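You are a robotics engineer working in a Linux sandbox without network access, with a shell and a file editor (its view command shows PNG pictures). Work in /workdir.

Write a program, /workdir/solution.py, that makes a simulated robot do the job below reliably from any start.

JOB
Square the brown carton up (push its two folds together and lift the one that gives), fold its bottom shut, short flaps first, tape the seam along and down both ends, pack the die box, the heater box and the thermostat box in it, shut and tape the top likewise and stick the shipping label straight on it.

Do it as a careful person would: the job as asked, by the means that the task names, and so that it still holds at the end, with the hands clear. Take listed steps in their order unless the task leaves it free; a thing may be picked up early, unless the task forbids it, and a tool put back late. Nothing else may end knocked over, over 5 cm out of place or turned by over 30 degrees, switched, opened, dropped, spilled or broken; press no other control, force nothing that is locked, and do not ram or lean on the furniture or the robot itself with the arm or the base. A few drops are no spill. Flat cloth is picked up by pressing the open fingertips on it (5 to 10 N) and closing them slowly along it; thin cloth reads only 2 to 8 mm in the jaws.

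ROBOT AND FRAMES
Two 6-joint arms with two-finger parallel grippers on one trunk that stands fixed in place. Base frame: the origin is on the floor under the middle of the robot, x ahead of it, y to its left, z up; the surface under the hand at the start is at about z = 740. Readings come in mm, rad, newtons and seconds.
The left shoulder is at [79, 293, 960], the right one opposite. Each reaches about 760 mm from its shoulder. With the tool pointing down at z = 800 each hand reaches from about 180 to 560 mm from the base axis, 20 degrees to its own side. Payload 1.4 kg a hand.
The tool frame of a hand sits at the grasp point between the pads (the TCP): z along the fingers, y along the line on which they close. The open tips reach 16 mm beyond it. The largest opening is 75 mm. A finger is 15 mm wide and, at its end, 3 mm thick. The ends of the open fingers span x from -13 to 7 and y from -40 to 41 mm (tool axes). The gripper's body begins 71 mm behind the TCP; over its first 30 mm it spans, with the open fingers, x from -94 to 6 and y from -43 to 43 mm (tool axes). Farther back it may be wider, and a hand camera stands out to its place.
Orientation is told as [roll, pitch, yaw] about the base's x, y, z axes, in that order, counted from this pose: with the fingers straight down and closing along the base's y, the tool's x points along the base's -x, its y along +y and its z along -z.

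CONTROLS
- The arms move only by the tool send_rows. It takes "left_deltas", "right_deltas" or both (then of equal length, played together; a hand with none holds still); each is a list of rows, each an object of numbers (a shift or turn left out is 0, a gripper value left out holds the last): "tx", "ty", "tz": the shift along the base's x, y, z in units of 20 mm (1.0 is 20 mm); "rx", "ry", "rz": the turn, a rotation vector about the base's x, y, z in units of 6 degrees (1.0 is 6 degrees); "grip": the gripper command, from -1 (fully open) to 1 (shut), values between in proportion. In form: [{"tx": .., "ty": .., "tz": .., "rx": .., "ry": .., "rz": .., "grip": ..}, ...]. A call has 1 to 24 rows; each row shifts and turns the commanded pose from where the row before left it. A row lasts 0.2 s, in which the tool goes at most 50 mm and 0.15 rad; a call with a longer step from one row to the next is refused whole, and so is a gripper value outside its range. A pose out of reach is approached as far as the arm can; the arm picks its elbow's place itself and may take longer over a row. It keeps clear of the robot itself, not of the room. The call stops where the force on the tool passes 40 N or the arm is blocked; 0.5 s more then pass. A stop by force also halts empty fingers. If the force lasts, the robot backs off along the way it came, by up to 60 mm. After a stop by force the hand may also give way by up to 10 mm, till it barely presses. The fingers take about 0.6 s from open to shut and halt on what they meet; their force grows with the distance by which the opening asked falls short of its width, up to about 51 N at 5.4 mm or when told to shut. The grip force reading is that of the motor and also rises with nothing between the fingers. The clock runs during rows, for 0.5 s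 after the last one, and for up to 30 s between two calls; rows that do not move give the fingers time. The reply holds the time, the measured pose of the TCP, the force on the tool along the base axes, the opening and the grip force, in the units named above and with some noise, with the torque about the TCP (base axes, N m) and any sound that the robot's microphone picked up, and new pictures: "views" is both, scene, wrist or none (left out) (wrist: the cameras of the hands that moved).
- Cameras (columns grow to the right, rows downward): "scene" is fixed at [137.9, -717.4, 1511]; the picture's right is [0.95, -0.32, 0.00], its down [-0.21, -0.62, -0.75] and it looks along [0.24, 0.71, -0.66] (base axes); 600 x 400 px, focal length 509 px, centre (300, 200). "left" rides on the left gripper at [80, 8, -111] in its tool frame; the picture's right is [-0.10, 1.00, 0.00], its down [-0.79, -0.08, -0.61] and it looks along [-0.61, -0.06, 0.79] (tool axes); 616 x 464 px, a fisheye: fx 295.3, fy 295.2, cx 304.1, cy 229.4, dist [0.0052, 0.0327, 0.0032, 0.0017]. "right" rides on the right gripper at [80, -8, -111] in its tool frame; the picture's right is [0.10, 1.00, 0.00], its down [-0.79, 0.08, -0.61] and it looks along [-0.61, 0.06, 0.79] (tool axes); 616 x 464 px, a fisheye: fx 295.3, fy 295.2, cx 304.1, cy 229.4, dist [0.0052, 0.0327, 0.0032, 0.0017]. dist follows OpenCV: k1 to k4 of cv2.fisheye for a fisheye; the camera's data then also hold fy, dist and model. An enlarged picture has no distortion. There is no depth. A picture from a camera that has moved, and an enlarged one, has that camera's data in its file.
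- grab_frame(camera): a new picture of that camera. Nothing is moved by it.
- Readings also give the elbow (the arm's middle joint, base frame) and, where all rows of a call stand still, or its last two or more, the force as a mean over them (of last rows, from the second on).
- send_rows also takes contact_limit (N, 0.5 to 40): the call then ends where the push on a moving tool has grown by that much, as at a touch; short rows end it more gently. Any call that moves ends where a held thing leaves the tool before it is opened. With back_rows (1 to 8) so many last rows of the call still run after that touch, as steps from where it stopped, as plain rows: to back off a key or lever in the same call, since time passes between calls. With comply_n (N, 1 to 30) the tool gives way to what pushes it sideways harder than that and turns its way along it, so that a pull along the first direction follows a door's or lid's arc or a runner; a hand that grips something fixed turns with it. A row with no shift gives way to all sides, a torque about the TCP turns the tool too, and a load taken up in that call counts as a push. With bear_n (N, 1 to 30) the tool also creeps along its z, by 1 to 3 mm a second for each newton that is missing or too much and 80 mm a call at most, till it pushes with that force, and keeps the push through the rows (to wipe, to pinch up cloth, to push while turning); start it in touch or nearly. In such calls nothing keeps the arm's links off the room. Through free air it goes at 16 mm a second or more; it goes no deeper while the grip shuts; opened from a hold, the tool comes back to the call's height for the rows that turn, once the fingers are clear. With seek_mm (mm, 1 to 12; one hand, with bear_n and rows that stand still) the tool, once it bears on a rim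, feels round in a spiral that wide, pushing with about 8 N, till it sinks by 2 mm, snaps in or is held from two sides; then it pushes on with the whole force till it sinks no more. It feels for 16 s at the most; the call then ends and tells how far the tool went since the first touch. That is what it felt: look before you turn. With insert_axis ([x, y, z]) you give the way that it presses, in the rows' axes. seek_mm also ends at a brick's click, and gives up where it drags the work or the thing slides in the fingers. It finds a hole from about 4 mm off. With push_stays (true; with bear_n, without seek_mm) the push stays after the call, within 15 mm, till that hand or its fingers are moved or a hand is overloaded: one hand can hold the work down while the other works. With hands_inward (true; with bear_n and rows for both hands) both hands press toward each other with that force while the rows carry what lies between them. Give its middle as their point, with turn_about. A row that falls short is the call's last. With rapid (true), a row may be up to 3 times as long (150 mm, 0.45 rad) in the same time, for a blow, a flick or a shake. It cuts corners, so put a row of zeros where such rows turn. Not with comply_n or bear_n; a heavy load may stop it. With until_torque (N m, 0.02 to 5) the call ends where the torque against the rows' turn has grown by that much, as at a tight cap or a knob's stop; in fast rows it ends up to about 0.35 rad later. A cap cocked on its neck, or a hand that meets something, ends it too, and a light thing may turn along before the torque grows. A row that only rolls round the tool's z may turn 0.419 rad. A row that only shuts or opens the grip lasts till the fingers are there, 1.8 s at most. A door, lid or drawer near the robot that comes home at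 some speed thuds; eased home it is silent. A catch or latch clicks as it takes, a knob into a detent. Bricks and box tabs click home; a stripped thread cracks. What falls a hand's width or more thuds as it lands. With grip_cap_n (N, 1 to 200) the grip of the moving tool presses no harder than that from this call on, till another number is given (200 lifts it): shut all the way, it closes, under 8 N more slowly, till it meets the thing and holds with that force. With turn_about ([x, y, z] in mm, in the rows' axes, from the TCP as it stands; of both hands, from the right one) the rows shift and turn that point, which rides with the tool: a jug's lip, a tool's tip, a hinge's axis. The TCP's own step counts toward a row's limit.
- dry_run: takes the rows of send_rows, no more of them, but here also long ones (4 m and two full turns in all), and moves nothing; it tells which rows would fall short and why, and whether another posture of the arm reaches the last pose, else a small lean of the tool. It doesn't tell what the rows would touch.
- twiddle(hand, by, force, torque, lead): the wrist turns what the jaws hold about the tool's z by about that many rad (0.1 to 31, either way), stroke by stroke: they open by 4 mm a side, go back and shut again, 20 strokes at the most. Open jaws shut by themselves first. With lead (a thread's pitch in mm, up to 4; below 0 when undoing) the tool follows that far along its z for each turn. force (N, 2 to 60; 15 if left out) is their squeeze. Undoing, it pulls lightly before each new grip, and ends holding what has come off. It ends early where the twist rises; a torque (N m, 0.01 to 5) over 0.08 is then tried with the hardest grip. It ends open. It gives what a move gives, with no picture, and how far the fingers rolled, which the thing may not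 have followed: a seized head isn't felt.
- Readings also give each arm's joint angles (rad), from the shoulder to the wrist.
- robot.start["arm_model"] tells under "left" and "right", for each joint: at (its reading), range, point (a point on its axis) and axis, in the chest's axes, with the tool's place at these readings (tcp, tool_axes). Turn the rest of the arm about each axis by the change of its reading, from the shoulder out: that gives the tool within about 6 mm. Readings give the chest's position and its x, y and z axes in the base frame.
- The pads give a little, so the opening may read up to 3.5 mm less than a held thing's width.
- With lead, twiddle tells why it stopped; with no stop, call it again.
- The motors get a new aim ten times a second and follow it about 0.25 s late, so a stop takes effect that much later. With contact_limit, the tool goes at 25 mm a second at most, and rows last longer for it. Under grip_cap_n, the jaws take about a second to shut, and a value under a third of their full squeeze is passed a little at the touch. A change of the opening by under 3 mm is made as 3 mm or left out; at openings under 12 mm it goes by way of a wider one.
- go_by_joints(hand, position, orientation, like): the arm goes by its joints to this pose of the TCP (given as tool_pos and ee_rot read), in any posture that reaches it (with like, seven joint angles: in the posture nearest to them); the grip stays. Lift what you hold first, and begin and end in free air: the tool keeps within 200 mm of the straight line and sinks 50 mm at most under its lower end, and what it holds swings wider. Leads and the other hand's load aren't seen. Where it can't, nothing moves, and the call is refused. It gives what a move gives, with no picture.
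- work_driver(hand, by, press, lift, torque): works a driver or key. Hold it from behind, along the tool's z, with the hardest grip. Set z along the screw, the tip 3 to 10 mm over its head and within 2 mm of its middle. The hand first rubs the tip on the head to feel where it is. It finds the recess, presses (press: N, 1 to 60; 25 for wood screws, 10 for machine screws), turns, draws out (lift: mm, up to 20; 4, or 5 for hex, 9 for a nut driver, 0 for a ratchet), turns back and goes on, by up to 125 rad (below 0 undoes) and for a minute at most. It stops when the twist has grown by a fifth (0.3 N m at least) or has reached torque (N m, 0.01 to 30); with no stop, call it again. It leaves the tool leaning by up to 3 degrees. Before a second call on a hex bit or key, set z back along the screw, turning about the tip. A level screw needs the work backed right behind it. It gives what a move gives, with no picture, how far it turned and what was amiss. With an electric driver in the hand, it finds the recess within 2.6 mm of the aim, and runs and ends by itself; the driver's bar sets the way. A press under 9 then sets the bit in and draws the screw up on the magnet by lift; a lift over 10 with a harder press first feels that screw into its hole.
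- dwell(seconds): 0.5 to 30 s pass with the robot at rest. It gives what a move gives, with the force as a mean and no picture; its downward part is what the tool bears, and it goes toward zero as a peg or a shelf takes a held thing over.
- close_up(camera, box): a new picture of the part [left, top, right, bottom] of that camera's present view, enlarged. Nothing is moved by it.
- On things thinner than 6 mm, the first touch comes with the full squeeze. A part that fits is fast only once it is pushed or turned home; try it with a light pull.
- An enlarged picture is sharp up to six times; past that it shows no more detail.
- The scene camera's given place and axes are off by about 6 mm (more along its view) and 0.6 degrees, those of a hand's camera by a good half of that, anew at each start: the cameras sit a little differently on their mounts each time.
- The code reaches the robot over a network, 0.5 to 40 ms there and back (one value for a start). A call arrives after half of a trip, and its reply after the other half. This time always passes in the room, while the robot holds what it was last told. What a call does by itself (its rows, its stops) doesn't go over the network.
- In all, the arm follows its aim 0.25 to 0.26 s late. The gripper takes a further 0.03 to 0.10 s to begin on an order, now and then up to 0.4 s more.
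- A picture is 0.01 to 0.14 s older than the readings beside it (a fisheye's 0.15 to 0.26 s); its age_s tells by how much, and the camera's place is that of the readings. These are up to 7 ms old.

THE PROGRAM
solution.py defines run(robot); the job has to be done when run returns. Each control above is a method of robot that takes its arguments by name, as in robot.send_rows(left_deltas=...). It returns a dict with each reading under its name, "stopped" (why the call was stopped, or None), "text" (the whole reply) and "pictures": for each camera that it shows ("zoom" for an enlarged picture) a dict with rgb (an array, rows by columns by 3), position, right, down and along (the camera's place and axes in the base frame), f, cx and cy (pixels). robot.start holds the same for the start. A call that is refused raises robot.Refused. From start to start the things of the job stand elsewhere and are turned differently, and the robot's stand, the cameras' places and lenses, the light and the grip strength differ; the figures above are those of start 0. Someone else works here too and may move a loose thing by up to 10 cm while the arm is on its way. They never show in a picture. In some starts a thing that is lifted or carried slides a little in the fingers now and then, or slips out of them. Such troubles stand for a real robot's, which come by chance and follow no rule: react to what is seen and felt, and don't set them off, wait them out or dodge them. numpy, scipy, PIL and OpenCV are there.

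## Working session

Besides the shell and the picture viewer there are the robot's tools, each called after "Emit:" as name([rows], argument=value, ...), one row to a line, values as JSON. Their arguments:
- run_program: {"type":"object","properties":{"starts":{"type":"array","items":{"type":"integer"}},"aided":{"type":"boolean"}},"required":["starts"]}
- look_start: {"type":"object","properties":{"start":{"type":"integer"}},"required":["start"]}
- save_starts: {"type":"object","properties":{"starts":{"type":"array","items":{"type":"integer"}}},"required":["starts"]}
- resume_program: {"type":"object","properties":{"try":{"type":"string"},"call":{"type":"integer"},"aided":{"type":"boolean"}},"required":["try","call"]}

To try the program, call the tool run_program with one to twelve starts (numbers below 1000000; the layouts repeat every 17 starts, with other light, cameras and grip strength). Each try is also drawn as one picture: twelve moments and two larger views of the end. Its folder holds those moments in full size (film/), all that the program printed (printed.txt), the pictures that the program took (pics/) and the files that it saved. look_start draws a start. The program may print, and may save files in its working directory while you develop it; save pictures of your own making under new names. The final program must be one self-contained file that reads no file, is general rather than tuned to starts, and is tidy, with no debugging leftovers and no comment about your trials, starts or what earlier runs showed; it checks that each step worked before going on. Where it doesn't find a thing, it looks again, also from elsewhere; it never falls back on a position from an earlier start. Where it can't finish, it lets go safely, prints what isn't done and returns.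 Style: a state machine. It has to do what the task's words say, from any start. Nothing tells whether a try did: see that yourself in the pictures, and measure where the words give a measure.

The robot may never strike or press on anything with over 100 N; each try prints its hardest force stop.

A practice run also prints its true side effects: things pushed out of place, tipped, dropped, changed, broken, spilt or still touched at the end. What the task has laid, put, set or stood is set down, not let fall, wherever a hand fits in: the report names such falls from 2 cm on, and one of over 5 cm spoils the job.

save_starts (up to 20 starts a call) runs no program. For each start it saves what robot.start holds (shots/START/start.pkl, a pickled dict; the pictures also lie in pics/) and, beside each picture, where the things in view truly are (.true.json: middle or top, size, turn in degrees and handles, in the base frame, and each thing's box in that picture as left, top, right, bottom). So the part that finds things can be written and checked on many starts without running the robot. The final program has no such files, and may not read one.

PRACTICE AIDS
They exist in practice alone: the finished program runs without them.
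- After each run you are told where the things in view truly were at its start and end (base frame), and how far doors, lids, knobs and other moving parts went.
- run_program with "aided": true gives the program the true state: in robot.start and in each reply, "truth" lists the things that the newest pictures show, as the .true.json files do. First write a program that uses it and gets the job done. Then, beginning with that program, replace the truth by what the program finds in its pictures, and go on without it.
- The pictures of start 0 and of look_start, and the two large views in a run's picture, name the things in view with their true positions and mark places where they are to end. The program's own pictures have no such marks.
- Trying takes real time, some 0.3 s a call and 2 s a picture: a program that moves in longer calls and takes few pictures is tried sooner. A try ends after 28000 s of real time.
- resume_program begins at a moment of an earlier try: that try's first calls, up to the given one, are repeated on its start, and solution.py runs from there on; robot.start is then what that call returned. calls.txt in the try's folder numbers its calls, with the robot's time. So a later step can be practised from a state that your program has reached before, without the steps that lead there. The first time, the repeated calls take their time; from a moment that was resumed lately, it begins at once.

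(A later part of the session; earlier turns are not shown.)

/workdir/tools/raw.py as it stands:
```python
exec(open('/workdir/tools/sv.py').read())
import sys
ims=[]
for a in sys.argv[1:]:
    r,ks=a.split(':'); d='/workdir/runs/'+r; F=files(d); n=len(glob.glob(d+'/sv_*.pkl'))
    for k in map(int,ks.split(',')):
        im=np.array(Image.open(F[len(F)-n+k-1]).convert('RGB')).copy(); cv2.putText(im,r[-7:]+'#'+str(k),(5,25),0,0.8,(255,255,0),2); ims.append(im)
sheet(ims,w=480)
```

```bash
cd /workdir; sed -n 1,330p src/h_job.py
```

```text
# ---------------------------------------------------------------- the job

def tilted(degrees):
    """Tool axes with x along x and the fingers down, but pointing along x by so much."""
    return frame(V(sind(degrees), 0, -cosd(degrees)), x=EX)


def jaws(along, pitch, side, swivel):
    """Tool axes for pinching a sheet that runs along a level way but dips by pitch; the hand may swivel in the sheet's plane."""
    return frame(cosd(pitch)*along - sind(pitch)*EZ, x=side*cross(EZ, along)) @ rot(EY, swivel)


def squaring_axes(x, h, slant):
    """Tool axes of shut fingers that slant along the flat carton. The left hand leans back from what lies beyond, as far as the trunk lets it."""
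    pitch = (h == LEFT)*np.clip((x[0] - 185*cosd(x[2]) - 325)/2, 0, 18)
    return rz(x[2]) @ rot(EY, slant) @ rz(90) @ rot(EY, -pitch) @ DOWN


def box_grips(box):
    length, width, height = 2*box.form[0].half
    grips = []
    for turn in (0, 180) + (90, 270)*int(length < 70):
        across = length if turn % 180 else width
        for tilt, shift, extra in grid((15, 0, -18, -35, -50), (0, -20, 20) if length > 70 else (0,), (24, 14)):
            grips.append(Grip(rz(turn) @ V(shift, 0, height - 4), rz(turn) @ tilted(tilt), across, min(75, across + extra),
                              14, 0.05*abs(tilt) + 0.1*abs(shift) + 0.5*(24 - min(extra, 75 - across))))
    return grips


def packing_grips(name):
    _, length, width, height = BOXES[name]
    return [Grip(rz(turn) @ V(12*(length > 70), 0, height - 1), rz(turn) @ tilted(15), width, width + extra, 14, 0.5*(24 - extra))
            for turn in (0, 180) for extra in (23, 14)]


def handle_grips(form):
    """Grips on the gun's handle from the side that is up, with the hand clear of the rest of the gun."""
    handle, width = form[0], 32 if gun_roll(form) % 180 else 22
    grips = [Grip(handle.centre + (25 - back)*handle.axes[:, 0] - 4*EZ, rot(EY, -pitch) @ rz(turn) @ DOWN, width, width + 30, 200,
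                  0.1*abs(pitch - 5) + 0.15*back + 0.02*turn) for pitch, turn, back in grid(range(-55, 51, 15), (0, 180), (0, 25, 50))]
    hand, need = Arm.hand_balls(width), 6 if gun_roll(form) else 2
    return [grip for grip in grips if min((part.distance(grip.at + hand[:, :3] @ grip.R.T) - hand[:, 3]).min() for part in form[1:]) > need]


def gun_turned(x, dx, dy, yaw):
    """The gun's state after a shift, and a turn about its roll to this heading."""
    return V(*(V(x[0] + dx, x[1] + dy, 0) + (rz(x[2]) - rz(yaw)) @ GUN[1].centre)[:2], yaw)


TAPING_GRIP = Grip(V(-62, -19, 25), tilted(33), 20, 52, 200)
TIPPING = {0: (0, 0, 0, 0), 90: (38, 0, 15, 0), 180: (266, 12, 2, 270), 270: (322, 0, 4, 0)}
ROLLER = V(141, -50, 29)
SHORT_FOLD = ((-2, 58, 0, 4), (20, 55, 20, 4), (41, 43, 45, 4), (52, 22, 70, 4), (53, 2, 90, 4), (52, -11, 90, 4))
LONG_FOLD = ((-4, 58, 0, 7), (8, 58, 15, 7), (20, 55, 25, 7), (32, 48, 35, 7), (41, 41, 45, 7), (47, 31, 53, 7), (52, 19, 64, 7),
             (53, 4, 90, 6), (53, 2, 90, 9))
PACKING = -137
HAND_RIM = np.vstack([grid(np.linspace(-94, 6, 6), (-43, 43), (-71,)), grid((-94, -44, 6), (-26, 26), (-58,)), grid((-33, 6), (-10, 10), (-22,))])
LANES = {'die box': (1, 42, 44, 16), 'heater box': (1, 40, -21, 2), 'thermostat box': (-1, 65, 3, 7)}


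class Job(Hands):
    """The state machine. Each state looks, acts, checks what came of it and names the next state."""

    TRIES = collections.defaultdict(lambda: 7, square_up=14, ready_gun=14, return_gun=14)
    REMEDIES = {'pack': 'find_box', 'ready_box': 'find_box', 'tape_end': 'ready_gun'}
    STEPS = ('square the carton up', 'fold the bottom shut', 'tape the bottom', 'pack the boxes', 'shut the top', 'tape the top',
             'stick the label on straight')

    def __init__(self, rig):
        super().__init__(rig)
        self.visits, self.troubled = collections.Counter(), False
        self.gun, self.gun_moved = self.things['tape gun'], False
        self.folded = self.taped = 0
        self.fold_height, self.label_hold, self.order, self.done = 6.8, (1, 0), list(LANES), set()

    def step(self, state):
        if self.troubled:
            self.recover()
        return getattr(self, state)()

    def run(self, state='survey'):
        while state != 'end':
            stage = state, self.carton.form.lower_shut, self.folded, self.taped, len(self.packed)
            self.tries = self.visits[stage] = self.visits[stage] + 1
            if self.tries > self.TRIES[state]:
                state = {'return_gun': 'withdraw', 'withdraw': 'end'}.get(state, 'return_gun')
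                continue
            try:
                state = self.step(state)
            except (Trouble, ValueError, ArithmeticError, cv2.error) as why:
                print(f"{state.replace('_', ' ')}: {why}")
                state, self.troubled = getattr(why, 'remedy', None) or self.REMEDIES.get(state, state), True
        left = [step for step in self.STEPS if step not in self.done] + ['put the tape gun back']*self.gun_moved
        print('Not done: ' + ', '.join(left) if left else 'The job is done.')

    def recover(self):
        """Frees the hands, so that a state can begin anew."""
        self.back_off()
        for h, (name, _) in list(self.held.items()):
            self.things[name].forms = fallen_forms(name)
            self.put(h, self.things[name].x)
        self.troubled = False

    def survey(self):
        self.sight.survey()
        self.measure_table()
        return 'ready_gun'

    def measure_table(self):
        """The table reaches at least as far as what stands on it; the room's wall may be right beside that."""
        feet = np.vstack([self.things[name].corners() for name in (*BOXES, 'label feeder')] + [self.carton.place - 70*EX])
        self.feet, self.left_end, self.right_end = feet, max(340, feet[:, 1].max()), min(-600, self.gun.blocks()[1].centre[1] - 150)
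        self.space.room_parts.append(Block((500, self.left_end + 290, 1000), (2000, 400, 2000)))

    def front(self, y):
        """From where on there is table for certain."""
        return np.minimum(330, (self.feet[:, 0] + 0.12*np.abs(self.feet[:, 1] - np.asarray(y)[..., None])).min(-1))

    def best_grip(self, h, name, grips, *states):
        rate = np.min([self.rate_grips(h, name, grips, x) for x in states], 0)
        worth = np.minimum(rate, 15) - [grip.cost for grip in grips] - 100*(rate < 3)
        return grips[np.argmax(worth)], worth.max()

    def drag(self, h, name, spots, grips):
        """Presses the shut fingers on one of these spots of a thing, and slides it toward where one of these grips fits."""
        rig, thing = self.rig, self.things[name]
        balls, shifts = thing.balls(), []
        for shift in grid(range(-75, 76, 25), range(-75, 76, 25), (0,)):
            way = thing.place + balls[:, :3] @ thing.axes.T + np.linspace(0, 1, 5)[:, None, None]*shift
            room, (x, y, _) = (self.space.distance(way, [name]) - balls[:, 3]).min(1), way[-1].T
            on_top = (shift[0] >= 0 or x.min() > self.front(y).max()) and (shift[1]*y.mean() <= 0 or np.abs(y).max() < self.left_end)
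            if on_top:
                cost = 0.02*norm(shift) - 0.1*min(room[-1], 40) + 4*max(0, min(room[0], 5) - room.min())
                shifts.append((self.best_grip(h, name, grips, thing.x + shift)[1] - cost, shift))
        shift, options = max(shifts, key=lambda option: option[0])[1], []
        axes = np.array([frame(V(tand(a), tand(b), -1), x=toward(c)) for a, b, c in grid(*[range(-45, 46, 15)]*2, range(0, 360, 45))])
        for cost, spot in enumerate(thing.place + spots @ thing.axes.T):
            rates = np.min([self.space.rate(h, spot + way, axes, gap=0, tips=False, **{how: [name]})
                            for way, how in ((50*EZ, 'touching'), (0, 'touching'), (shift, 'without'))], 0)
            options += [(min(rate, 15) - 20*R[2, 2] - cost, rate, spot, R) for rate, R in zip(rates, axes)]
        _, rate, spot, R = max(options, key=lambda option: option[0])
        if rate < 0 or not shift.any():
            return False
        self.space.approach(**{h: Goal(spot + 50*EZ, R, 0)})
        self.sight.recheck(name, h)
        rig.move(**{h: Goal(spot + 15*EZ)}, settle=2)
        rig.move(**{h: Goal(spot, push=TOUCH)}, speed=50)
        end = spot - self.press(h, -EZ, 7)*EZ + shift
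        rig.move(**{h: Goal(end, push=3*unit(shift) - 7*EZ)}, speed=40)
        thing.x = thing.x + shift
        rig.move(**{h: [Goal(end + 5*EZ, push=TOUCH), Goal(end + 50*EZ)]}, speed=100)
        return True

    def gun_room(self, x):
        balls = Thing(GUN).balls()
        return (self.space.distance(on_table(x) + balls[:, :3] @ rz(x[2]).T, ['tape gun']) - balls[:, 3]).min()

    def near_edge(self, x):
        """By how much the gun in this state lacks the room to tip over and roll without leaving the table."""
        roll = on_table(x) + rz(x[2]) @ GUN[1].centre
        return max(0, self.right_end + 190 - roll[1]) + max(0, self.front(roll[1]) + 130 - roll[0])

    def gun_stand(self):
        """Where the gun lies so that the hand can take it from the front, out of the carton's way."""
        home, grips, options = self.gun.x, handle_grips(GUN), []
        roll = self.gun.blocks()[1].centre
        for dx, dy, yaw in grid((0, -30, 30, -60, -90), (0, -35, -70, 30), (45, 39, 58, 70, 82)):
            x = gun_turned(home, dx, dy, yaw)
            reach = min(*(self.rate_grips(RIGHT, 'tape gun', [TAPING_GRIP], x + off)[0] for off in (V(12, -12, 4), V(-12, 12, -4))),
                        max(0, self.best_grip(RIGHT, 'tape gun', grips, home, x)[1] + 8))
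            cost = 0.03*(abs(dx) + abs(dy)) + 0.1*max(0, roll[1] + dy + 470) + 0.2*max(0, self.front(x[1]) + 40 - roll[0] - dx)
            options.append((min(self.gun_room(x), 25) + min(reach, 18) - cost, x))
        return max(options, key=lambda option: option[0])[1]

    def move_gun(self, x):
        """One step on the gun's way to lying in this state: it is slid into reach, set down so that it tips over toward its
        plate, or carried as near as one grip allows."""
        gun, grips, roll = self.gun, handle_grips(self.gun.form), gun_roll(self.gun.form)
        release, rock, lift, after = TIPPING[roll]
        handle, tipped = gun.form[0], gun_form(release, rock)[0]
        righted = rot(EY, -heading(handle.axes[::2, 0])) @ rot(EX, roll)
        tip = tipped.centre + lift*EZ - tipped.axes @ righted.T @ handle.centre, tipped.axes @ righted.T
        rates, ends = self.rate_grips(RIGHT, 'tape gun', grips, gun.x), [grip.moved(*tip) for grip in grips]
        onward, usable, options = handle_grips(gun_form(after)), set(), []
        for dx, dy, turn in grid((0, -40, 40), (0, 40, -40, 80), sorted(range(-160, 181, 20), key=abs)):
            spot, exact = gun_turned(x, dx, dy, x[2] + turn), not (dx or dy or turn or roll)
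            room = min(self.gun_room(spot), self.rate_grips(RIGHT, 'tape gun', onward, spot).max(), 15)
            place = 15 if exact else room - 0.04*(abs(dx) + abs(dy)) - 0.06*abs(turn) - 0.12*self.near_edge(spot)
            for grip, here, there in zip(grips, rates, self.rate_grips(RIGHT, 'tape gun', ends, spot)):
                usable |= {grip} if there > 5 else set()
                options += [(min(here, there, 15) - grip.cost + place, grip, spot)]*int(min(here, there) > 3)
            if exact and options:
                break
        if not options:
            tail = handle.centre - 50*handle.axes[:, 0] + 11*EZ
            spots = [tail]*int(tail[2] < 33) + [gun.form[1].centre*FLAT + gun.form[1].corners()[:, 2].max()*EZ]
            expect(usable and any(self.drag(RIGHT, 'tape gun', spot[None], list(usable)) for spot in spots), 'no way to take the tape gun')
            self.gun_moved, gun.forms = True, fallen_forms('tape gun')
            return
        _, grip, spot = max(options, key=lambda option: option[0])
        self.take(RIGHT, 'tape gun', grip)
        grip, way = self.held[RIGHT][1].moved(*tip), V(*(spot - gun.x)[:2], wrap(spot[2] - gun.x[2]))
        self.held[RIGHT], self.gun_moved, gun.form = ('tape gun', grip), True, gun_form(after)
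        if not roll and abs(way[2]) < 75 and all(self.gun_room(gun.x + s*way) > 0 for s in (0.25, 0.5, 0.75)):
            self.rig.move(right=[grip.goal(gun.x + s*way, up=25) for s in (0.5, 1)], speed=100, turn=30)
        self.put(RIGHT, spot)

    def find_gun(self):
        if not self.sight.seek('tape gun'):
            self.gun.forms = fallen_forms('tape gun', 15)
            raise Trouble("can't find the tape gun")

    def bring_gun(self, x):
        """Tells whether the gun lies on its plate in this state; if it doesn't, it is moved."""
        gun = self.gun
        if gun_roll(gun.form) or max(norm(gun.x[:2] - x[:2])/15, abs(wrap(gun.x[2] - x[2]))/7) > max(1, self.tries/4):
            self.move_gun(x)
            return False
        gun.forms = []
        return True

    def ready_gun(self):
        """Lays the gun ready for taping: at first, and after a mishap."""
        self.find_gun()
        if not self.gun_moved:
            self.gun_home, self.gun_place = self.gun.x.copy(), self.gun_stand()
        if not self.bring_gun(self.gun_place):
            return 'ready_gun'
        return 'check_tape' if self.folded else 'make_room'

    def squaring_room(self, x):
        """Points that the carton and the hands pass while it is squared up."""
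        wall = [(-170 - d, v, d + 5) for d in range(0, 101, 20) for v in np.linspace(-121, 121, 9)]
        hands = [u*toward(x[2]) + (HAND_RIM - back*EZ) @ squaring_axes(x, h, slant).T
                 for h, u, slant, back in ((LEFT, -185, -28, 16), (LEFT, -190, -41, 16), (LEFT, -190, -41, 55), (RIGHT, 186, 25, 16))]
        return np.vstack([on_table(x) + np.vstack([wall @ rz(x[2]).T, *hands]), self.sweep([x], [0])])

    def working_room(self, place):
        """Points that the standing carton passes as it is turned."""
        return on_table(place) + np.array([r*toward(a) + z*EZ for r in (50, 100, 135) for a in range(0, 360, 12) for z in (20, 75)])

    def choose_places(self):
        """Where the carton is squared up, and where it then stands."""
        fixed, yaw = ['carton', *BOXES], self.carton.x[2]
        front = float(self.front(-120))

        def worth(points, enough=20):
            near = np.minimum(self.space.distance(points, ['carton']), 15)
            return 2*min(self.space.distance(points, fixed).min(), enough) + 0.3*np.mean(np.sort(near)[:10]).clip(-20)
        self.bench = max(grid((370, 385, 400, 415), range(-170, -99, 15)),
                         key=lambda p: worth(self.working_room(p)) - 0.1*abs(p[1] + 125) - 0.15*abs(p[0] - max(385, front + 90)))
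        base = self.rig.arm[LEFT].base
        self.packing_place = max(((base + r*toward(a))[:2] for r, a in grid((490, 505, 518), np.arange(-55.5, -46, 1.5))),
                                 key=lambda p: worth(self.working_room(p)) - 0.15*abs(p[0] - max(370, front + 70)) - 0.02*norm(p - base[:2]))
        self.flat_place = max(grid(range(325, 441, 15), range(-260, -39, 15), yaw + wrap(V(-90, -98, -82) - yaw)),
                              key=lambda x: worth(self.squaring_room(x), 28) - 0.4*abs(wrap(x[2] + 90))
                              - 0.04*abs(x[1] + 130) - 0.1*abs(x[0] - 385) - 0.3*max(0, front + 60 - x[0])
                              - 2*max(0, 325 + 185*abs(cosd(x[2])) - x[0]))
        states, sides, _ = self.way_for_carton(self.flat_place, BOXES)
        self.keep_free = np.vstack([self.sweep(states, sides), self.squaring_room(self.flat_place), self.packing_room()])

    def packing_room(self):
        return np.vstack([self.working_room(self.bench), self.working_room(self.packing_place)])

    def rate_packing(self, name, xs, **changes):
        """How well a box in these states can be taken when its turn has come, and the carton stands ready."""
        places, R = np.column_stack([xs[:, :2], np.full(len(xs), TABLE)]), turns(xs[:, 2])
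        gone = dict.fromkeys(self.order[:self.order.index(name) + 1])
        with self.space.supposing(changes | gone | {'carton': bulk(V(*self.packing_place, PACKING), (216, 156, 176))}):
            return np.max([np.min([self.space.rate(LEFT, places + R @ (grip.at - back*grip.R[:, 2]), R @ grip.R, TCP, gap=grip.opening)
                                   for back in (0, 35, 70)], 0) for grip in packing_grips(name)], 0)

    def spots_for(self, name, keep_free, needed):
        """Free places for a box, the handiest first; it can be taken from there for packing at least as well as needed."""
        xs = grid(range(220, 541, 20), np.arange(60, self.left_end, 20), range(0, 180, 15))
        R, part = turns(xs[:, 2]), box_forms(name)[0][0]
        places = np.column_stack([xs[:, :2], np.full(len(xs), TABLE)])
        rim = places[:, None] + (part.centre + grid(np.linspace(-1, 1, 6), (-1, 0, 1), (0,))*part.half) @ np.swapaxes(R, 1, 2)
        room = self.space.distance(rim, [name]).min(1)
        keep = (room > 16) & (rim[..., 1].max(1) < self.left_end) & (rim[..., 0].min(1) > np.maximum(210, self.front(xs[:, 1]) - 10))
        xs, R, places, room = xs[keep], R[keep], places[keep], room[keep]
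        aside, reach = part.distance((keep_free - places[:, None]) @ R).min(1), self.rate_packing(name, xs)
        worth = (np.clip(reach, -5, 15) + 0.4*np.minimum(room, 50) + np.minimum(aside, 22)
                 - 0.02*np.linalg.norm(places - self.things[name].place, axis=1))
        return [xs[k] for k in np.argsort(-worth) if reach[k] > needed and aside[k] > 8]

    def move_box(self, name, keep_free, needed):
        """Sets a box down at a better place, and flat if it lies on its side; tells whether the hand could get it to one."""
        box, options = self.things[name], []
        _, width, height = 2*box.form[0].half
        grips = [grip for grip in box_grips(box) if width > height or grip.width == width]
        rates = self.rate_grips(LEFT, name, grips, box.x)
        if rates.max() < 3:
            return self.drag(LEFT, name, V(0, 0, height) + np.outer((0, -0.35, 0.35, -0.7, 0.7), box.form[0].half*EX), grips)

        def tipped(grip, side):
            """The grip in which a box on its side stands on an edge, and falls flat when it is let go."""
            turn = rot(EX, 58*side)
            return grip.moved(side*(turn @ V(0, width/2, 0) + height/2*EY), turn) if width < height else grip
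        ways = [(grip, side, rate) for grip, rate in zip(grips, rates) if rate > 3 for side in (1, -1)[:1 + int(width < height)]]
        earlier = self.order[len(self.packed):self.order.index(name)]
        ends, flat = [tipped(grip, side) for grip, side, _ in ways], box_forms(name)[0]
        for spot in self.spots_for(name, keep_free, needed)[:120]:
            found = [(min(rate, end, 15) - grip.cost, grip, side, x) for x in (spot, spot - V(0, 0, 180))
                     for (grip, side, rate), end in zip(ways, self.rate_grips(LEFT, name, ends, x)) if end > 3]
            if found and len(options) < 12:
                worth, *how = max(found, key=lambda option: option[0])
                there = {name: bulk(spot, 2*flat[0].half)}
                spared = sum(min(5, self.rate_packing(other, self.things[other].x[None], **there)[0]) for other in earlier)
                options.append((worth + spared - 0.3*len(options) + self.space.random.uniform(0, min(3, self.tries - 1)), *how))
            elif found:
                break
        if options:
            _, grip, side, x = max(options, key=lambda option: option[0])
            self.take(LEFT, name, grip)
            self.held[LEFT], box.form = (name, tipped(self.held[LEFT][1], side)), flat
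            self.put(LEFT, x)
        return bool(options)

    def take_stock(self):
        for name in self.things:
            self.sight.locate(name)
        return 'make_room' if self.carton.flat else 'square_up'

    def make_room(self):
        """Moves the boxes that lie where the carton has to go."""
        self.choose_places()
        for name in self.order:
            if self.things[name].blocks()[0].distance(self.keep_free).min() < 6:
                self.sight.locate(name)
```

```bash
cd /workdir; sed -n 500,600p src/h_job.py
```

```text
        rig, carton = self.rig, self.carton
        yaw = -45 - 180*self.taped
        self.shift_carton(V(*self.bench, yaw))
        self.sight.locate('tape gun')
        expect(self.rate_grips(RIGHT, 'tape gun', [TAPING_GRIP], self.gun.x)[0] > 3 - 2*self.tries, "the tape gun doesn't lie ready")
        self.take(RIGHT, 'tape gun', TAPING_GRIP)
        self.gun_moved = True

        def roller(far, up, push=None, aside=0):
            along, grip = -toward(carton.x[2] + 180*self.taped), self.held[RIGHT][1]
            ahead, back = -cosd(15)*EZ - sind(15)*along, sind(15)*EZ - cosd(15)*along
            return Goal(carton.top + far*along + up*EZ + aside*cross(along, EZ), np.column_stack([ahead, back, cross(ahead, back)]) @ grip.R,
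                        push=None if push is None else push[0]*along - push[1]*EZ, point=grip.R.T @ (ROLLER - grip.at))

        def holder(up, push=None):
            along = -toward(carton.x[2] + 180*self.taped)
            return Goal(carton.top + 55*along + up*EZ, frame(-sind(35)*along - cosd(35)*EZ, y=cross(along, EZ)), 70,
                        None if push is None else -push[0]*along - push[1]*EZ)
        self.space.approach(left=holder(75), right=roller(-150, 55))
        self.sight.recheck('carton', LEFT, 'scene', tolerance=25)
        self.check_grip(RIGHT, TAPE, LEFT)
        along, point = -toward(carton.x[2] + 180*self.taped), roller(0, 0).point
        rig.move(left=holder(50), right=roller(-140, -65), settle=2, speed=100)
        for steps in ((30, 1), (18, 4)), ((9, 6), (2, 8)):
            rig.move(left=[holder(up, (0, force)) for up, force in steps], speed=50)
            rig.steer(LEFT, [EZ])
        top = 2 - self.press(LEFT, -EZ, 13)
        expect(abs(top) < 14, "the long flaps don't go down")
        carton.forms, rig.heard = [carton.form, carton.form._replace(flaps=Form.SHUT)], ''
        rig.move(right=roller(-118, -65, (1, 0)), speed=40)
        wall = -118 + self.press(RIGHT, along, 5, point)
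        expect(abs(wall + 116) < 16, "the roller doesn't meet the carton's end")
        for up in (-45, -22, -3):
            rig.move(left=holder(top, (3, 13)), right=roller(wall, up, (5, -1)), speed=30)
            rig.steer(RIGHT, [along], point, 0.3)
            expect(up < -22 or 'rip' in rig.heard, "the tape doesn't take")
        aside = -4
        rig.move(left=holder(top, (0, 13)), right=[roller(wall, 6, (3, -1)), roller(wall, 18, (0, 0)), roller(wall + 26, 20, None, aside)],
                 speed=40, settle=4)
        rig.move(right=[roller(wall + 27, up, (0.1*force, force), aside) for up, force in ((12, 1), (10, 9))], speed=30)
        for far in (-76, -62, -44, -22, 3, 30):
            rig.move(right=roller(far, 10, (1, 8), aside), speed=35)
            expect(norm(rig.lag(RIGHT, point)) < 32, "the roller doesn't run along the seam")
            aside -= 0.7*(aside + rig.lag(RIGHT, point) @ cross(along, EZ))
            if far == -62:
                rig.move(left=[holder(12, (0, 0)), Goal(holder(25).at + 70*along), Goal(holder(60).at + 130*along)], speed=120)
        rig.move(right=[roller(30, 12, (0, 0), aside), roller(25, 40), roller(-40, 110)], speed=100)
        self.put(RIGHT, self.gun_place)
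        return 'check_tape'

    def check_tape(self):
        carton = self.carton
        self.stand_aside(*HANDS)
        view, out = self.sight.locate('carton'), toward(carton.x[2] + 180*self.taped)
        seam = [carton.top + far*out + side*cross(EZ, out) for far in range(-5, 101, 5) for side in (-12, 12)]
        expect(self.sight.shows(view, 'orange', np.array(seam)) > 0.9, "the tape isn't on the seam", 'tape_end')
        self.taped += 1
        carton.form, carton.forms = carton.form._replace(flaps=Form.SHUT), []
        if self.taped < 2:
            return 'tape_end'
        self.done.add('tape the top' if carton.form.lower_shut else 'tape the bottom')
        return 'peel_label' if carton.form.lower_shut else 'tip_over'

    def tip_over(self):
        """Lays the carton on its side, with the taped bottom away from the robot."""
        carton = self.carton
        self.sight.locate('carton')
        if not carton.form.lower_shut:
            self.turn_carton(-90)
            self.roll_carton(45, 116, self.bench, Form(True, True, Form.OPEN), Form(False, True, Form.OPEN))
            self.sight.locate('carton')
            expect(carton.form.lower_shut, "the carton doesn't lie down")
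        carton.forms = []
        return 'stand_up'

    def lane(self, name):
        """Where a box goes in the carton, as a function of the way along, aside and up, and of the hand's lean: its origin and axes."""
        along = toward(wrap(self.carton.x[2] - 45, 180) + 45)
        outward, along = cross(along, EZ), LANES[name][0]*along
        return lambda a, w, up, lean: (self.carton.place + a*along + w*outward + (8 + up)*EZ, rot(cross(outward, EZ), lean) @ rz(heading(along)))

    def find_box(self):
        """Looks for the next box, and at first or after a mishap also for what lies round it."""
        if len(self.packed) == len(self.order):
            self.done.add('pack the boxes')
            return 'fold_short_flap'
        carton, (name, *others) = self.carton, self.order[len(self.packed):]
        box = self.things[name]
        self.sight.locate('carton')
        for other in ['label feeder', *others]*(self.tries > 1 or not self.packed):
            self.sight.seek(other, [LEFT])
        if not self.sight.seek(name, [LEFT]) or (np.abs((box.place - carton.place) @ carton.axes)[:2] < carton.reach()).all():
            expect(box.forms and self.tries > 2, f"can't find the {name}")
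            print(f'The {name} slipped out on its way and lies nowhere on the table: it is taken to be in the carton.')
            self.packed.append(name)
            del self.space.things[name]
            return 'find_box'
        _, width, height = box.form[0].half
        return 'pack' if width > height and self.rate_packing(name, box.x[None])[0] > 3 else 'ready_box'

    def ready_box(self):
```

```bash
cd /workdir; sed -n 1,233p src/f_sight.py
```

```text
class Sight:
    """The cameras. They find the things, and their own errors and those of the arms.

    bias: the scene camera's shift and turn, then for each arm its joints' offsets, its shift and that of its camera."""
    REGION = V(150, -730), V(900, 480)
    FIRST = {LEFT: 6, RIGHT: 18}

    def __init__(self, rig, space):
        self.rig, self.space, self.things = rig, space, things_of_the_job()
        self.white = {camera: white_of(picture) for camera, picture in rig.now['pictures'].items()}
        root = np.diag([6, 6, 8, 0.01, 0.01, 0.01] + 2*[0.01, 0.012, 0.012, 0.05, 0.035, 0.035, 4, 4, 3, 4, 3, 5])
        for h, k in self.FIRST.items():
            root[k + 6:k + 9, k:k + 6] = -rig.arm[h].levers(rig.joints(h), TCP).T @ root[k:k + 6, k:k + 6]
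        self.prior = self.bias, self.spread = np.zeros(len(root)), root @ root.T
        self.views = [self.view(camera, rig.now['pictures'][camera], True) for camera in ('scene', *HANDS)]
        self.wide = self.views[0]

    def view(self, camera, picture, check_mount=False, bare=None):
        view = View(picture, self.white[camera], len(self.bias))
        if camera == 'scene':
            view.gain[:, :6] = np.eye(6)
        else:
            arm, q, k = self.rig.nominal[camera], self.rig.joints(camera), self.FIRST[camera]
            view.pivot, R = arm.pose(q)
            view.gain[:3, k + 9:k + 12] = R
            if check_mount:
                self.check_mount(view, R, self.rig.gap(camera))
            view.gain[:, k:k + 9] = np.block([[arm.levers(q, TCP).T, np.eye(3)], [arm.chain(q)[2].T, np.zeros((3, 3))]])
            view.doubt = V(1.3, 1.3, 1.3, 0.006, 0.006, 0.006)
        view.error = view.gain @ self.bias
        for h in HANDS:
            centres, radii = self.rig.arm[h].spheres(self.rig.joints(h))
            shown = np.ones(len(radii), bool)
            shown[Arm.HAND_BALLS:-Arm.LINKS] = h != bare
            shown[Arm.PALM:Arm.HAND_BALLS] = shown[-Arm.LINKS:] = h != camera
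            view.hide(centres[shown], radii[shown] + 3)
        return view

    def check_mount(self, view, R, gap):
        """Learns how a hand's camera sits from where it shows the open fingers."""
        fingers = Thing([Block(view.pivot + R @ (side*gap/2*EY) - TABLE*EZ, (2, 2*side, 2), 'dark', R, FINGER) for side in (-1, 1)])
        fingers.doubt, view.doubt = np.zeros(3), V(0.5, 0.5, 0.5, 0, 0, 0)
        fit = Fit([view], [fingers], *self.prior, (10, 6, 3, 2, 1.5))
        if fit.match > 0.55:
            self.bias, self.prior = self.bias + fit.bias - self.prior[0], (fit.bias, fit.spread)

    def take(self, camera, points=None, **how):
        """A new picture; of the scene camera, enlarged round these points. What the hands hold is left out, but for a bare one."""
        if camera == 'scene' and points is not None:
            uv, size = self.wide.project(points, self.bias[:6]), V(*self.wide.grey.shape[::-1])
            half = np.clip(((np.ptp(uv, axis=0) + 70)/size).max(), 0.25, 1)*size/2
            middle = np.clip((uv.min(0) + uv.max(0))/2, half, size - half)
            if half[0] < 0.42*size[0]:
                box = [round(v) for v in (*middle - half, *middle + half)]
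                return self.view(camera, self.rig.call('close_up', camera=camera, box=box)['pictures']['zoom'], **how)
        return self.view(camera, self.rig.call('grab_frame', camera=camera)['pictures'][camera], **how)

    def search(self, view, name, low, high):
        """Seeks a thing between two corners of the table, and notes where and in which form it is.

        Where only its long sides fit, it is also tried farther along them."""
        thing, found = self.things[name], []
        before = thing.form, thing.x
        for thing.form, thing.x in thing.variants():
            view.error = view.gain @ self.bias
            starts = likely_states(view, thing, low, high, self.space.blocks([name]))
            for state, score in [start for start in starts if start[1] > 0.25] + [(thing.x, 0.5)]*(name in self.space.things):
                for along in 0, 25, -25:
                    start = np.concatenate([state[:3] + along*toward(state[2]), state[3:]])
                    fit = Fit([view], [thing], self.bias, self.spread, (14, 8, 5, 3, 3), [start])
                    if fit.match > 0.72 and fit.sight > thing.enough:
                        found.append((fit.match + 0.4*score + 0.2*fit.sight, thing.form, fit.states[0]))
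                    if not (along or 0.45 < fit.match < 0.8):
                        break
        view.error, (thing.form, thing.x) = view.gain @ self.bias, before
        if found:
            _, thing.form, state = max(found, key=lambda option: option[0])
            thing.adopt(state)
            self.space.things[name] = thing
        return bool(found)

    def calibrate(self, views, known, reach, trust):
        """Fits all the known things at once, and learns the errors from that."""
        things = list(self.space.things.values())
        fit = things and Fit(views, things, *known, reach, trust=trust, guess=self.bias)
        if not fit or fit.match < 0.7 or fit.matched < 25:
            return False
        self.bias, self.spread = fit.bias, fit.spread
        for h, k in self.FIRST.items():
            self.rig.arm[h].offset, self.rig.arm[h].shift = fit.bias[k:k + 6], fit.bias[k + 6:k + 9]
        for thing, state in zip(things, fit.states):
            thing.adopt(state)
        return True

    def gather(self, view):
        """Learns from a view, and seeks in it what is still missing."""
        if view.doubt.any() and not self.calibrate([view], (self.bias, 2*self.spread), (35, 25, 15, 8, 5), 8):
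            return
        self.views.append(view)
        for name, thing in self.things.items():
            fit = name in self.space.things and Fit([view], [thing], self.bias, self.spread, (6, 3))
            if not fit or fit.match < 0.6 and fit.sight > thing.enough:
                self.search(view, name, *self.REGION)
        self.calibrate(self.views, self.prior, (6, 3), 1)

    def survey(self):
        """Finds all the things, from the scene camera and from postures of the hands all over the table."""
        first, self.views = self.views, []
        self.gather(first[0])
        views = self.look_round(HANDS)
        self.gather(next(views))
        for view in first[1:]:
            self.gather(view)
        for look in (((400, 200, 890, 0, 10), (330, -170, 860, 30, 0)), ((380, -10, 860, 30, 10), (400, -450, 890, 0, 10)),
                     ((440, -60, 870, 20, 35), (330, -400, 860, -20, 20)), ((300, 220, 900, -10, 0), (400, -230, 860, 25, 30))):
            self.space.travel(**{h: self.space.posture(h, V(x, y, z), rot(EX, -roll*self.rig.arm[h].side) @ rot(EY, -pitch) @ DOWN)
                                 for h, (x, y, z, roll, pitch) in zip(HANDS, look)})
            for h in HANDS:
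                self.gather(self.take(h, check_mount=True))
        while set(self.things) - set(self.space.things) and (view := next(views, None)):
            self.gather(view)
        missing = [name for name in self.things if name not in self.space.things]
        if missing:
            raise Trouble(f"can't find the {' and the '.join(missing)}")
        if not self.calibrate(self.views, self.prior, (4, 3, 3), 1):
            raise Trouble("the pictures don't agree")
        self.turn_by_slots(self.things['carton'])
        self.find_leaflet()

    def find_leaflet(self):
        """The leaflet stands at the back and faces the robot; it is known by its drawings."""
        leaflet = Thing(LEAFLET, 90)
        leaflet.x[2] = -90
        leaflet.x, score = max((likely_states(view, leaflet, *self.REGION, self.space.blocks())[0] for view in self.views),
                               key=lambda found: found[1])
        if score > 0.45:
            self.space.things['leaflet'] = leaflet

    def turn_by_slots(self, carton):
        """The flat carton's heading runs from its short upper panel to its long one; the slots lie between them."""
        def darkness(side):
            lines = np.array([[(side*(u - 30), side*v, 10) for v in (*range(-112, -60, 6), *range(64, 116, 6))] for u in range(-8, 9)])
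            total = 0
            for view in self.views:
                uv = view.project(carton.place + lines @ carton.axes.T)
                shade = (np.log(sample(view.grey, uv) + 0.05)*sample(view.whole, uv).min(0)).sum(1)
                total += np.median(shade) - shade.min()
            return total
        carton.x[2] = wrap(carton.x[2] + 180*(darkness(-1) > darkness(1)))

    def peek(self, h, target, side=1, near=170):
        """Points a hand's camera at a place, from one side or the other."""
        arm = self.rig.arm[h]
        poses = [rz(heading(target - arm.base) + turn) @ rot(EX, roll) @ rot(EY, -pitch) @ DOWN
                 for pitch in (5, 20, 35, 50) for roll in (0, 20*side) for turn in (0, 35*side)]
        q, margin = (np.array(part) for part in zip(*(arm.solve(target - far*R[:, 2], R) for far in (near, near + 60) for R in poses)))
        worth = np.minimum(np.minimum(margin, self.space.room({h: q})), 20) - 0.1*np.arange(len(q))
        if worth.max() > 0:
            self.space.travel(**{h: q[np.argmax(worth)]})
        return worth.max() > 0

    def look_round(self, free):
        """Views of the whole table: the scene camera's, then those of the free hands from here and there."""
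        self.space.make_way(self.wide.eye, grid((250, 400, 550), range(-600, 301, 150), (TABLE,)), free)
        yield self.take('scene')
        for x, y in ((230, 130), (240, 300), (400, 150), (560, 250), (600, 20), (420, 380), (280, -480), (500, -560), (260, -200)):
            h = LEFT if y > -100 else RIGHT
            if h in free and self.peek(h, V(x, y, TABLE + 60)):
                yield self.take(h)

    def glances(self, points, free):
        """Ever more laborious views of these points; only the free hands are moved for them."""
        uv = self.wide.project(points, self.bias[:6])
        if ((uv > 0) & (uv < self.wide.grey.shape[::-1])).all(1).mean() > 0.6:
            if sum(self.space.hiding(h, self.rig.joints(h), self.wide.eye, points) for h in HANDS) < 0.3 or not free:
                yield self.take('scene', points)
            if free:
                self.space.make_way(self.wide.eye, points, free)
                yield self.take('scene', points)
        middle = points.mean(0)
        for h in sorted(free, key=lambda h: norm(middle - self.rig.arm[h].base)):
            for side, near in (1, 170), (-1, 170), (1, 270):
                if self.peek(h, middle, side, near):
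                    yield self.take(h)

    def seek(self, name, free=HANDS):
        """Seeks a thing where it was last, then all over the table. Returns the view that shows it, or None."""
        thing = self.things[name]
        for views, region in ((self.glances(thing.corners(), free), (thing.x[:2] - 150, thing.x[:2] + 150)),
                              (self.look_round(free), self.REGION)):
            for view in views:
                if self.search(view, name, *region):
                    return view
        return None

    def locate(self, name):
        view = self.seek(name)
        expect(view, f"can't find the {name}")
        return view

    def check_hold(self, h, form, origin, axes, doubt, *cameras):
        """Where the thing in a hand truly is: its origin and axes, given as they should be; None if it doesn't show there."""
        thing = Held(form, origin, axes, *self.rig.pose(h), doubt)
        fit = Fit([self.take(camera, thing.corners(), bare=h) for camera in cameras], [thing], self.bias, self.spread)
        return thing.pose(fit.states[0]) if fit.match > 0.5 and fit.matched > 12 else None

    def measure(self, view, thing):
        """The state of a thing that is about where it should be; None if it doesn't show there."""
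        fit = Fit([view], [thing], self.bias, self.spread)
        return fit.states[0] if fit.match > 0.6 and fit.matched > 12 else None

    def shows(self, view, paint, points):
        """The share of those of these points in sight that have this paint."""
        uv = view.project(points)[None]
        seen = sample(view.whole, uv) > 0.9
        expect(seen.mean() > 0.5, 'the view is blocked')
        return float((sample(view.paint(paint), uv)[seen] > 0.4).mean())

    def recheck(self, name, *cameras, tolerance=14):
        """A last look before a thing is touched: is it still where it was?"""
        thing = self.things[name]
        views, fits = [self.take(camera, thing.corners()) for camera in cameras], []
        for thing.form in thing.forms*isinstance(thing, Carton) or [thing.form]:
            fits.append((Fit(views, [thing], self.bias, self.spread, (18, 10, 6, 3, 3), trust=2), thing.form))
        fit, thing.form = max(fits, key=lambda option: option[0].match + 0.4*option[0].sight)
        expect(fit.match > 0.55 or fit.sight < 0.1, f'the {name} is no longer where it was')
        if fit.matched > 25:
            before = thing.x
            thing.adopt(fit.states[0])
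            expect(norm((thing.x - before)[:3]) < tolerance, f'the {name} has moved')
        return fit
```

```bash
cd /workdir; python tools/raw.py 119_start59:107,108,113,114,125,131,133,139; grep -n -A22 "def box_forms" src/c_things.py; grep -n -A12 "def fallen_forms" src/*.py; grep -n "^BOXES" -A3 src/c_things.py
```

```text
178:def box_forms(name):
179-    """A box as it stands, and as it may lie after a fall. The white one is known by its top and the print on that."""
180-    paint, a, b, c = BOXES[name]
181-    return [[Block((0, 0, z/2), (x, y, z), paint)] if paint != 'white' else
182-            [Block((0, 0, z/2), (x, y, z)), Block((0, 0, z), (x, y, 0.1), 'pale'), Block((0, 0, z), (x - 19, y - 16, 0.1), 'ink')]
183-            for x, y, z in ((a, b, c), (a, c, b), (b, c, a)) if z < 80]
184-
185-
186-def gun_form(roll, rock=0):
187-    """The gun where it rests on the table, rolled about its handle: on its plate (0), or after a fall on its roller (90), under
188-    its plate (180) or on its back (270). There it may also have rocked forward on its roll."""
189-    middle = GUN[0].centre*EZ
190-    corners = np.vstack([part.corners() for part in GUN]) - middle
191-    R = max((rot(EY, -pitch) @ rot(EX, roll) for pitch in range(-8, 30) if roll % 180 or not pitch), key=lambda R: (corners @ R[2]).min())
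192-    axle = (2*cosd(roll)**2 - (corners @ R[2]).min())*EZ + R @ (GUN[1].centre - middle)
193-    R = rot(EY, rock) @ R
194-    return [part.placed(axle - R @ GUN[1].centre, R) for part in FALLEN_GUN] if roll else GUN
195-
196-
197-def gun_roll(form):
198-    return 90*(round(heading(form[0].axes[2, ::-1])/90) % 4)
199-
200-
src/c_things.py:201:def fallen_forms(name, step=60):
src/c_things.py-202-    """How a thing may rest after a fall. The gun may also lean on something, rolled by a multiple of step."""
src/c_things.py-203-    if name in BOXES:
src/c_things.py-204-        return box_forms(name)
src/c_things.py-205-    return [gun_form(roll) for roll in sorted({90, *range(0, 360, step)} - {270})] + [gun_form(270, rock) for rock in range(0, 72, 5)]
src/c_things.py-206-
src/c_things.py-207-
src/c_things.py-208-def things_of_the_job():
src/c_things.py-209-    things = {'carton': Carton(), 'label feeder': Thing(FEEDER), 'tape gun': Thing(GUN, gloss=0.12)}
src/c_things.py-210-    return things | {name: Thing(box_forms(name)[0], 180, 0.65, weight=1.5) for name in reversed(BOXES)}
src/c_things.py-211-
src/c_things.py-212-
154:BOXES = {'heater box': ('white', 115, 46, 36), 'die box': ('green', 110, 52, 40), 'thermostat box': ('orange', 62, 46, 38)}
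155-GUN = [Block((-86.7, -18.5, 29), (127, 20, 29), 'red'), Block((36.4, 9.2, 29), (106, 106, 48), 'orange', hull=Block.RING),
156-       Block((36.4, 9.2, 54), (74, 74, 1), 'hub', hull=Block.RING), Block((141, -50, 29), (25, 25, 52), 'dark', hull=Block.RING),
157-       Block((100, -35, 29), (80, 30, 48), None, rz(-20))]
```

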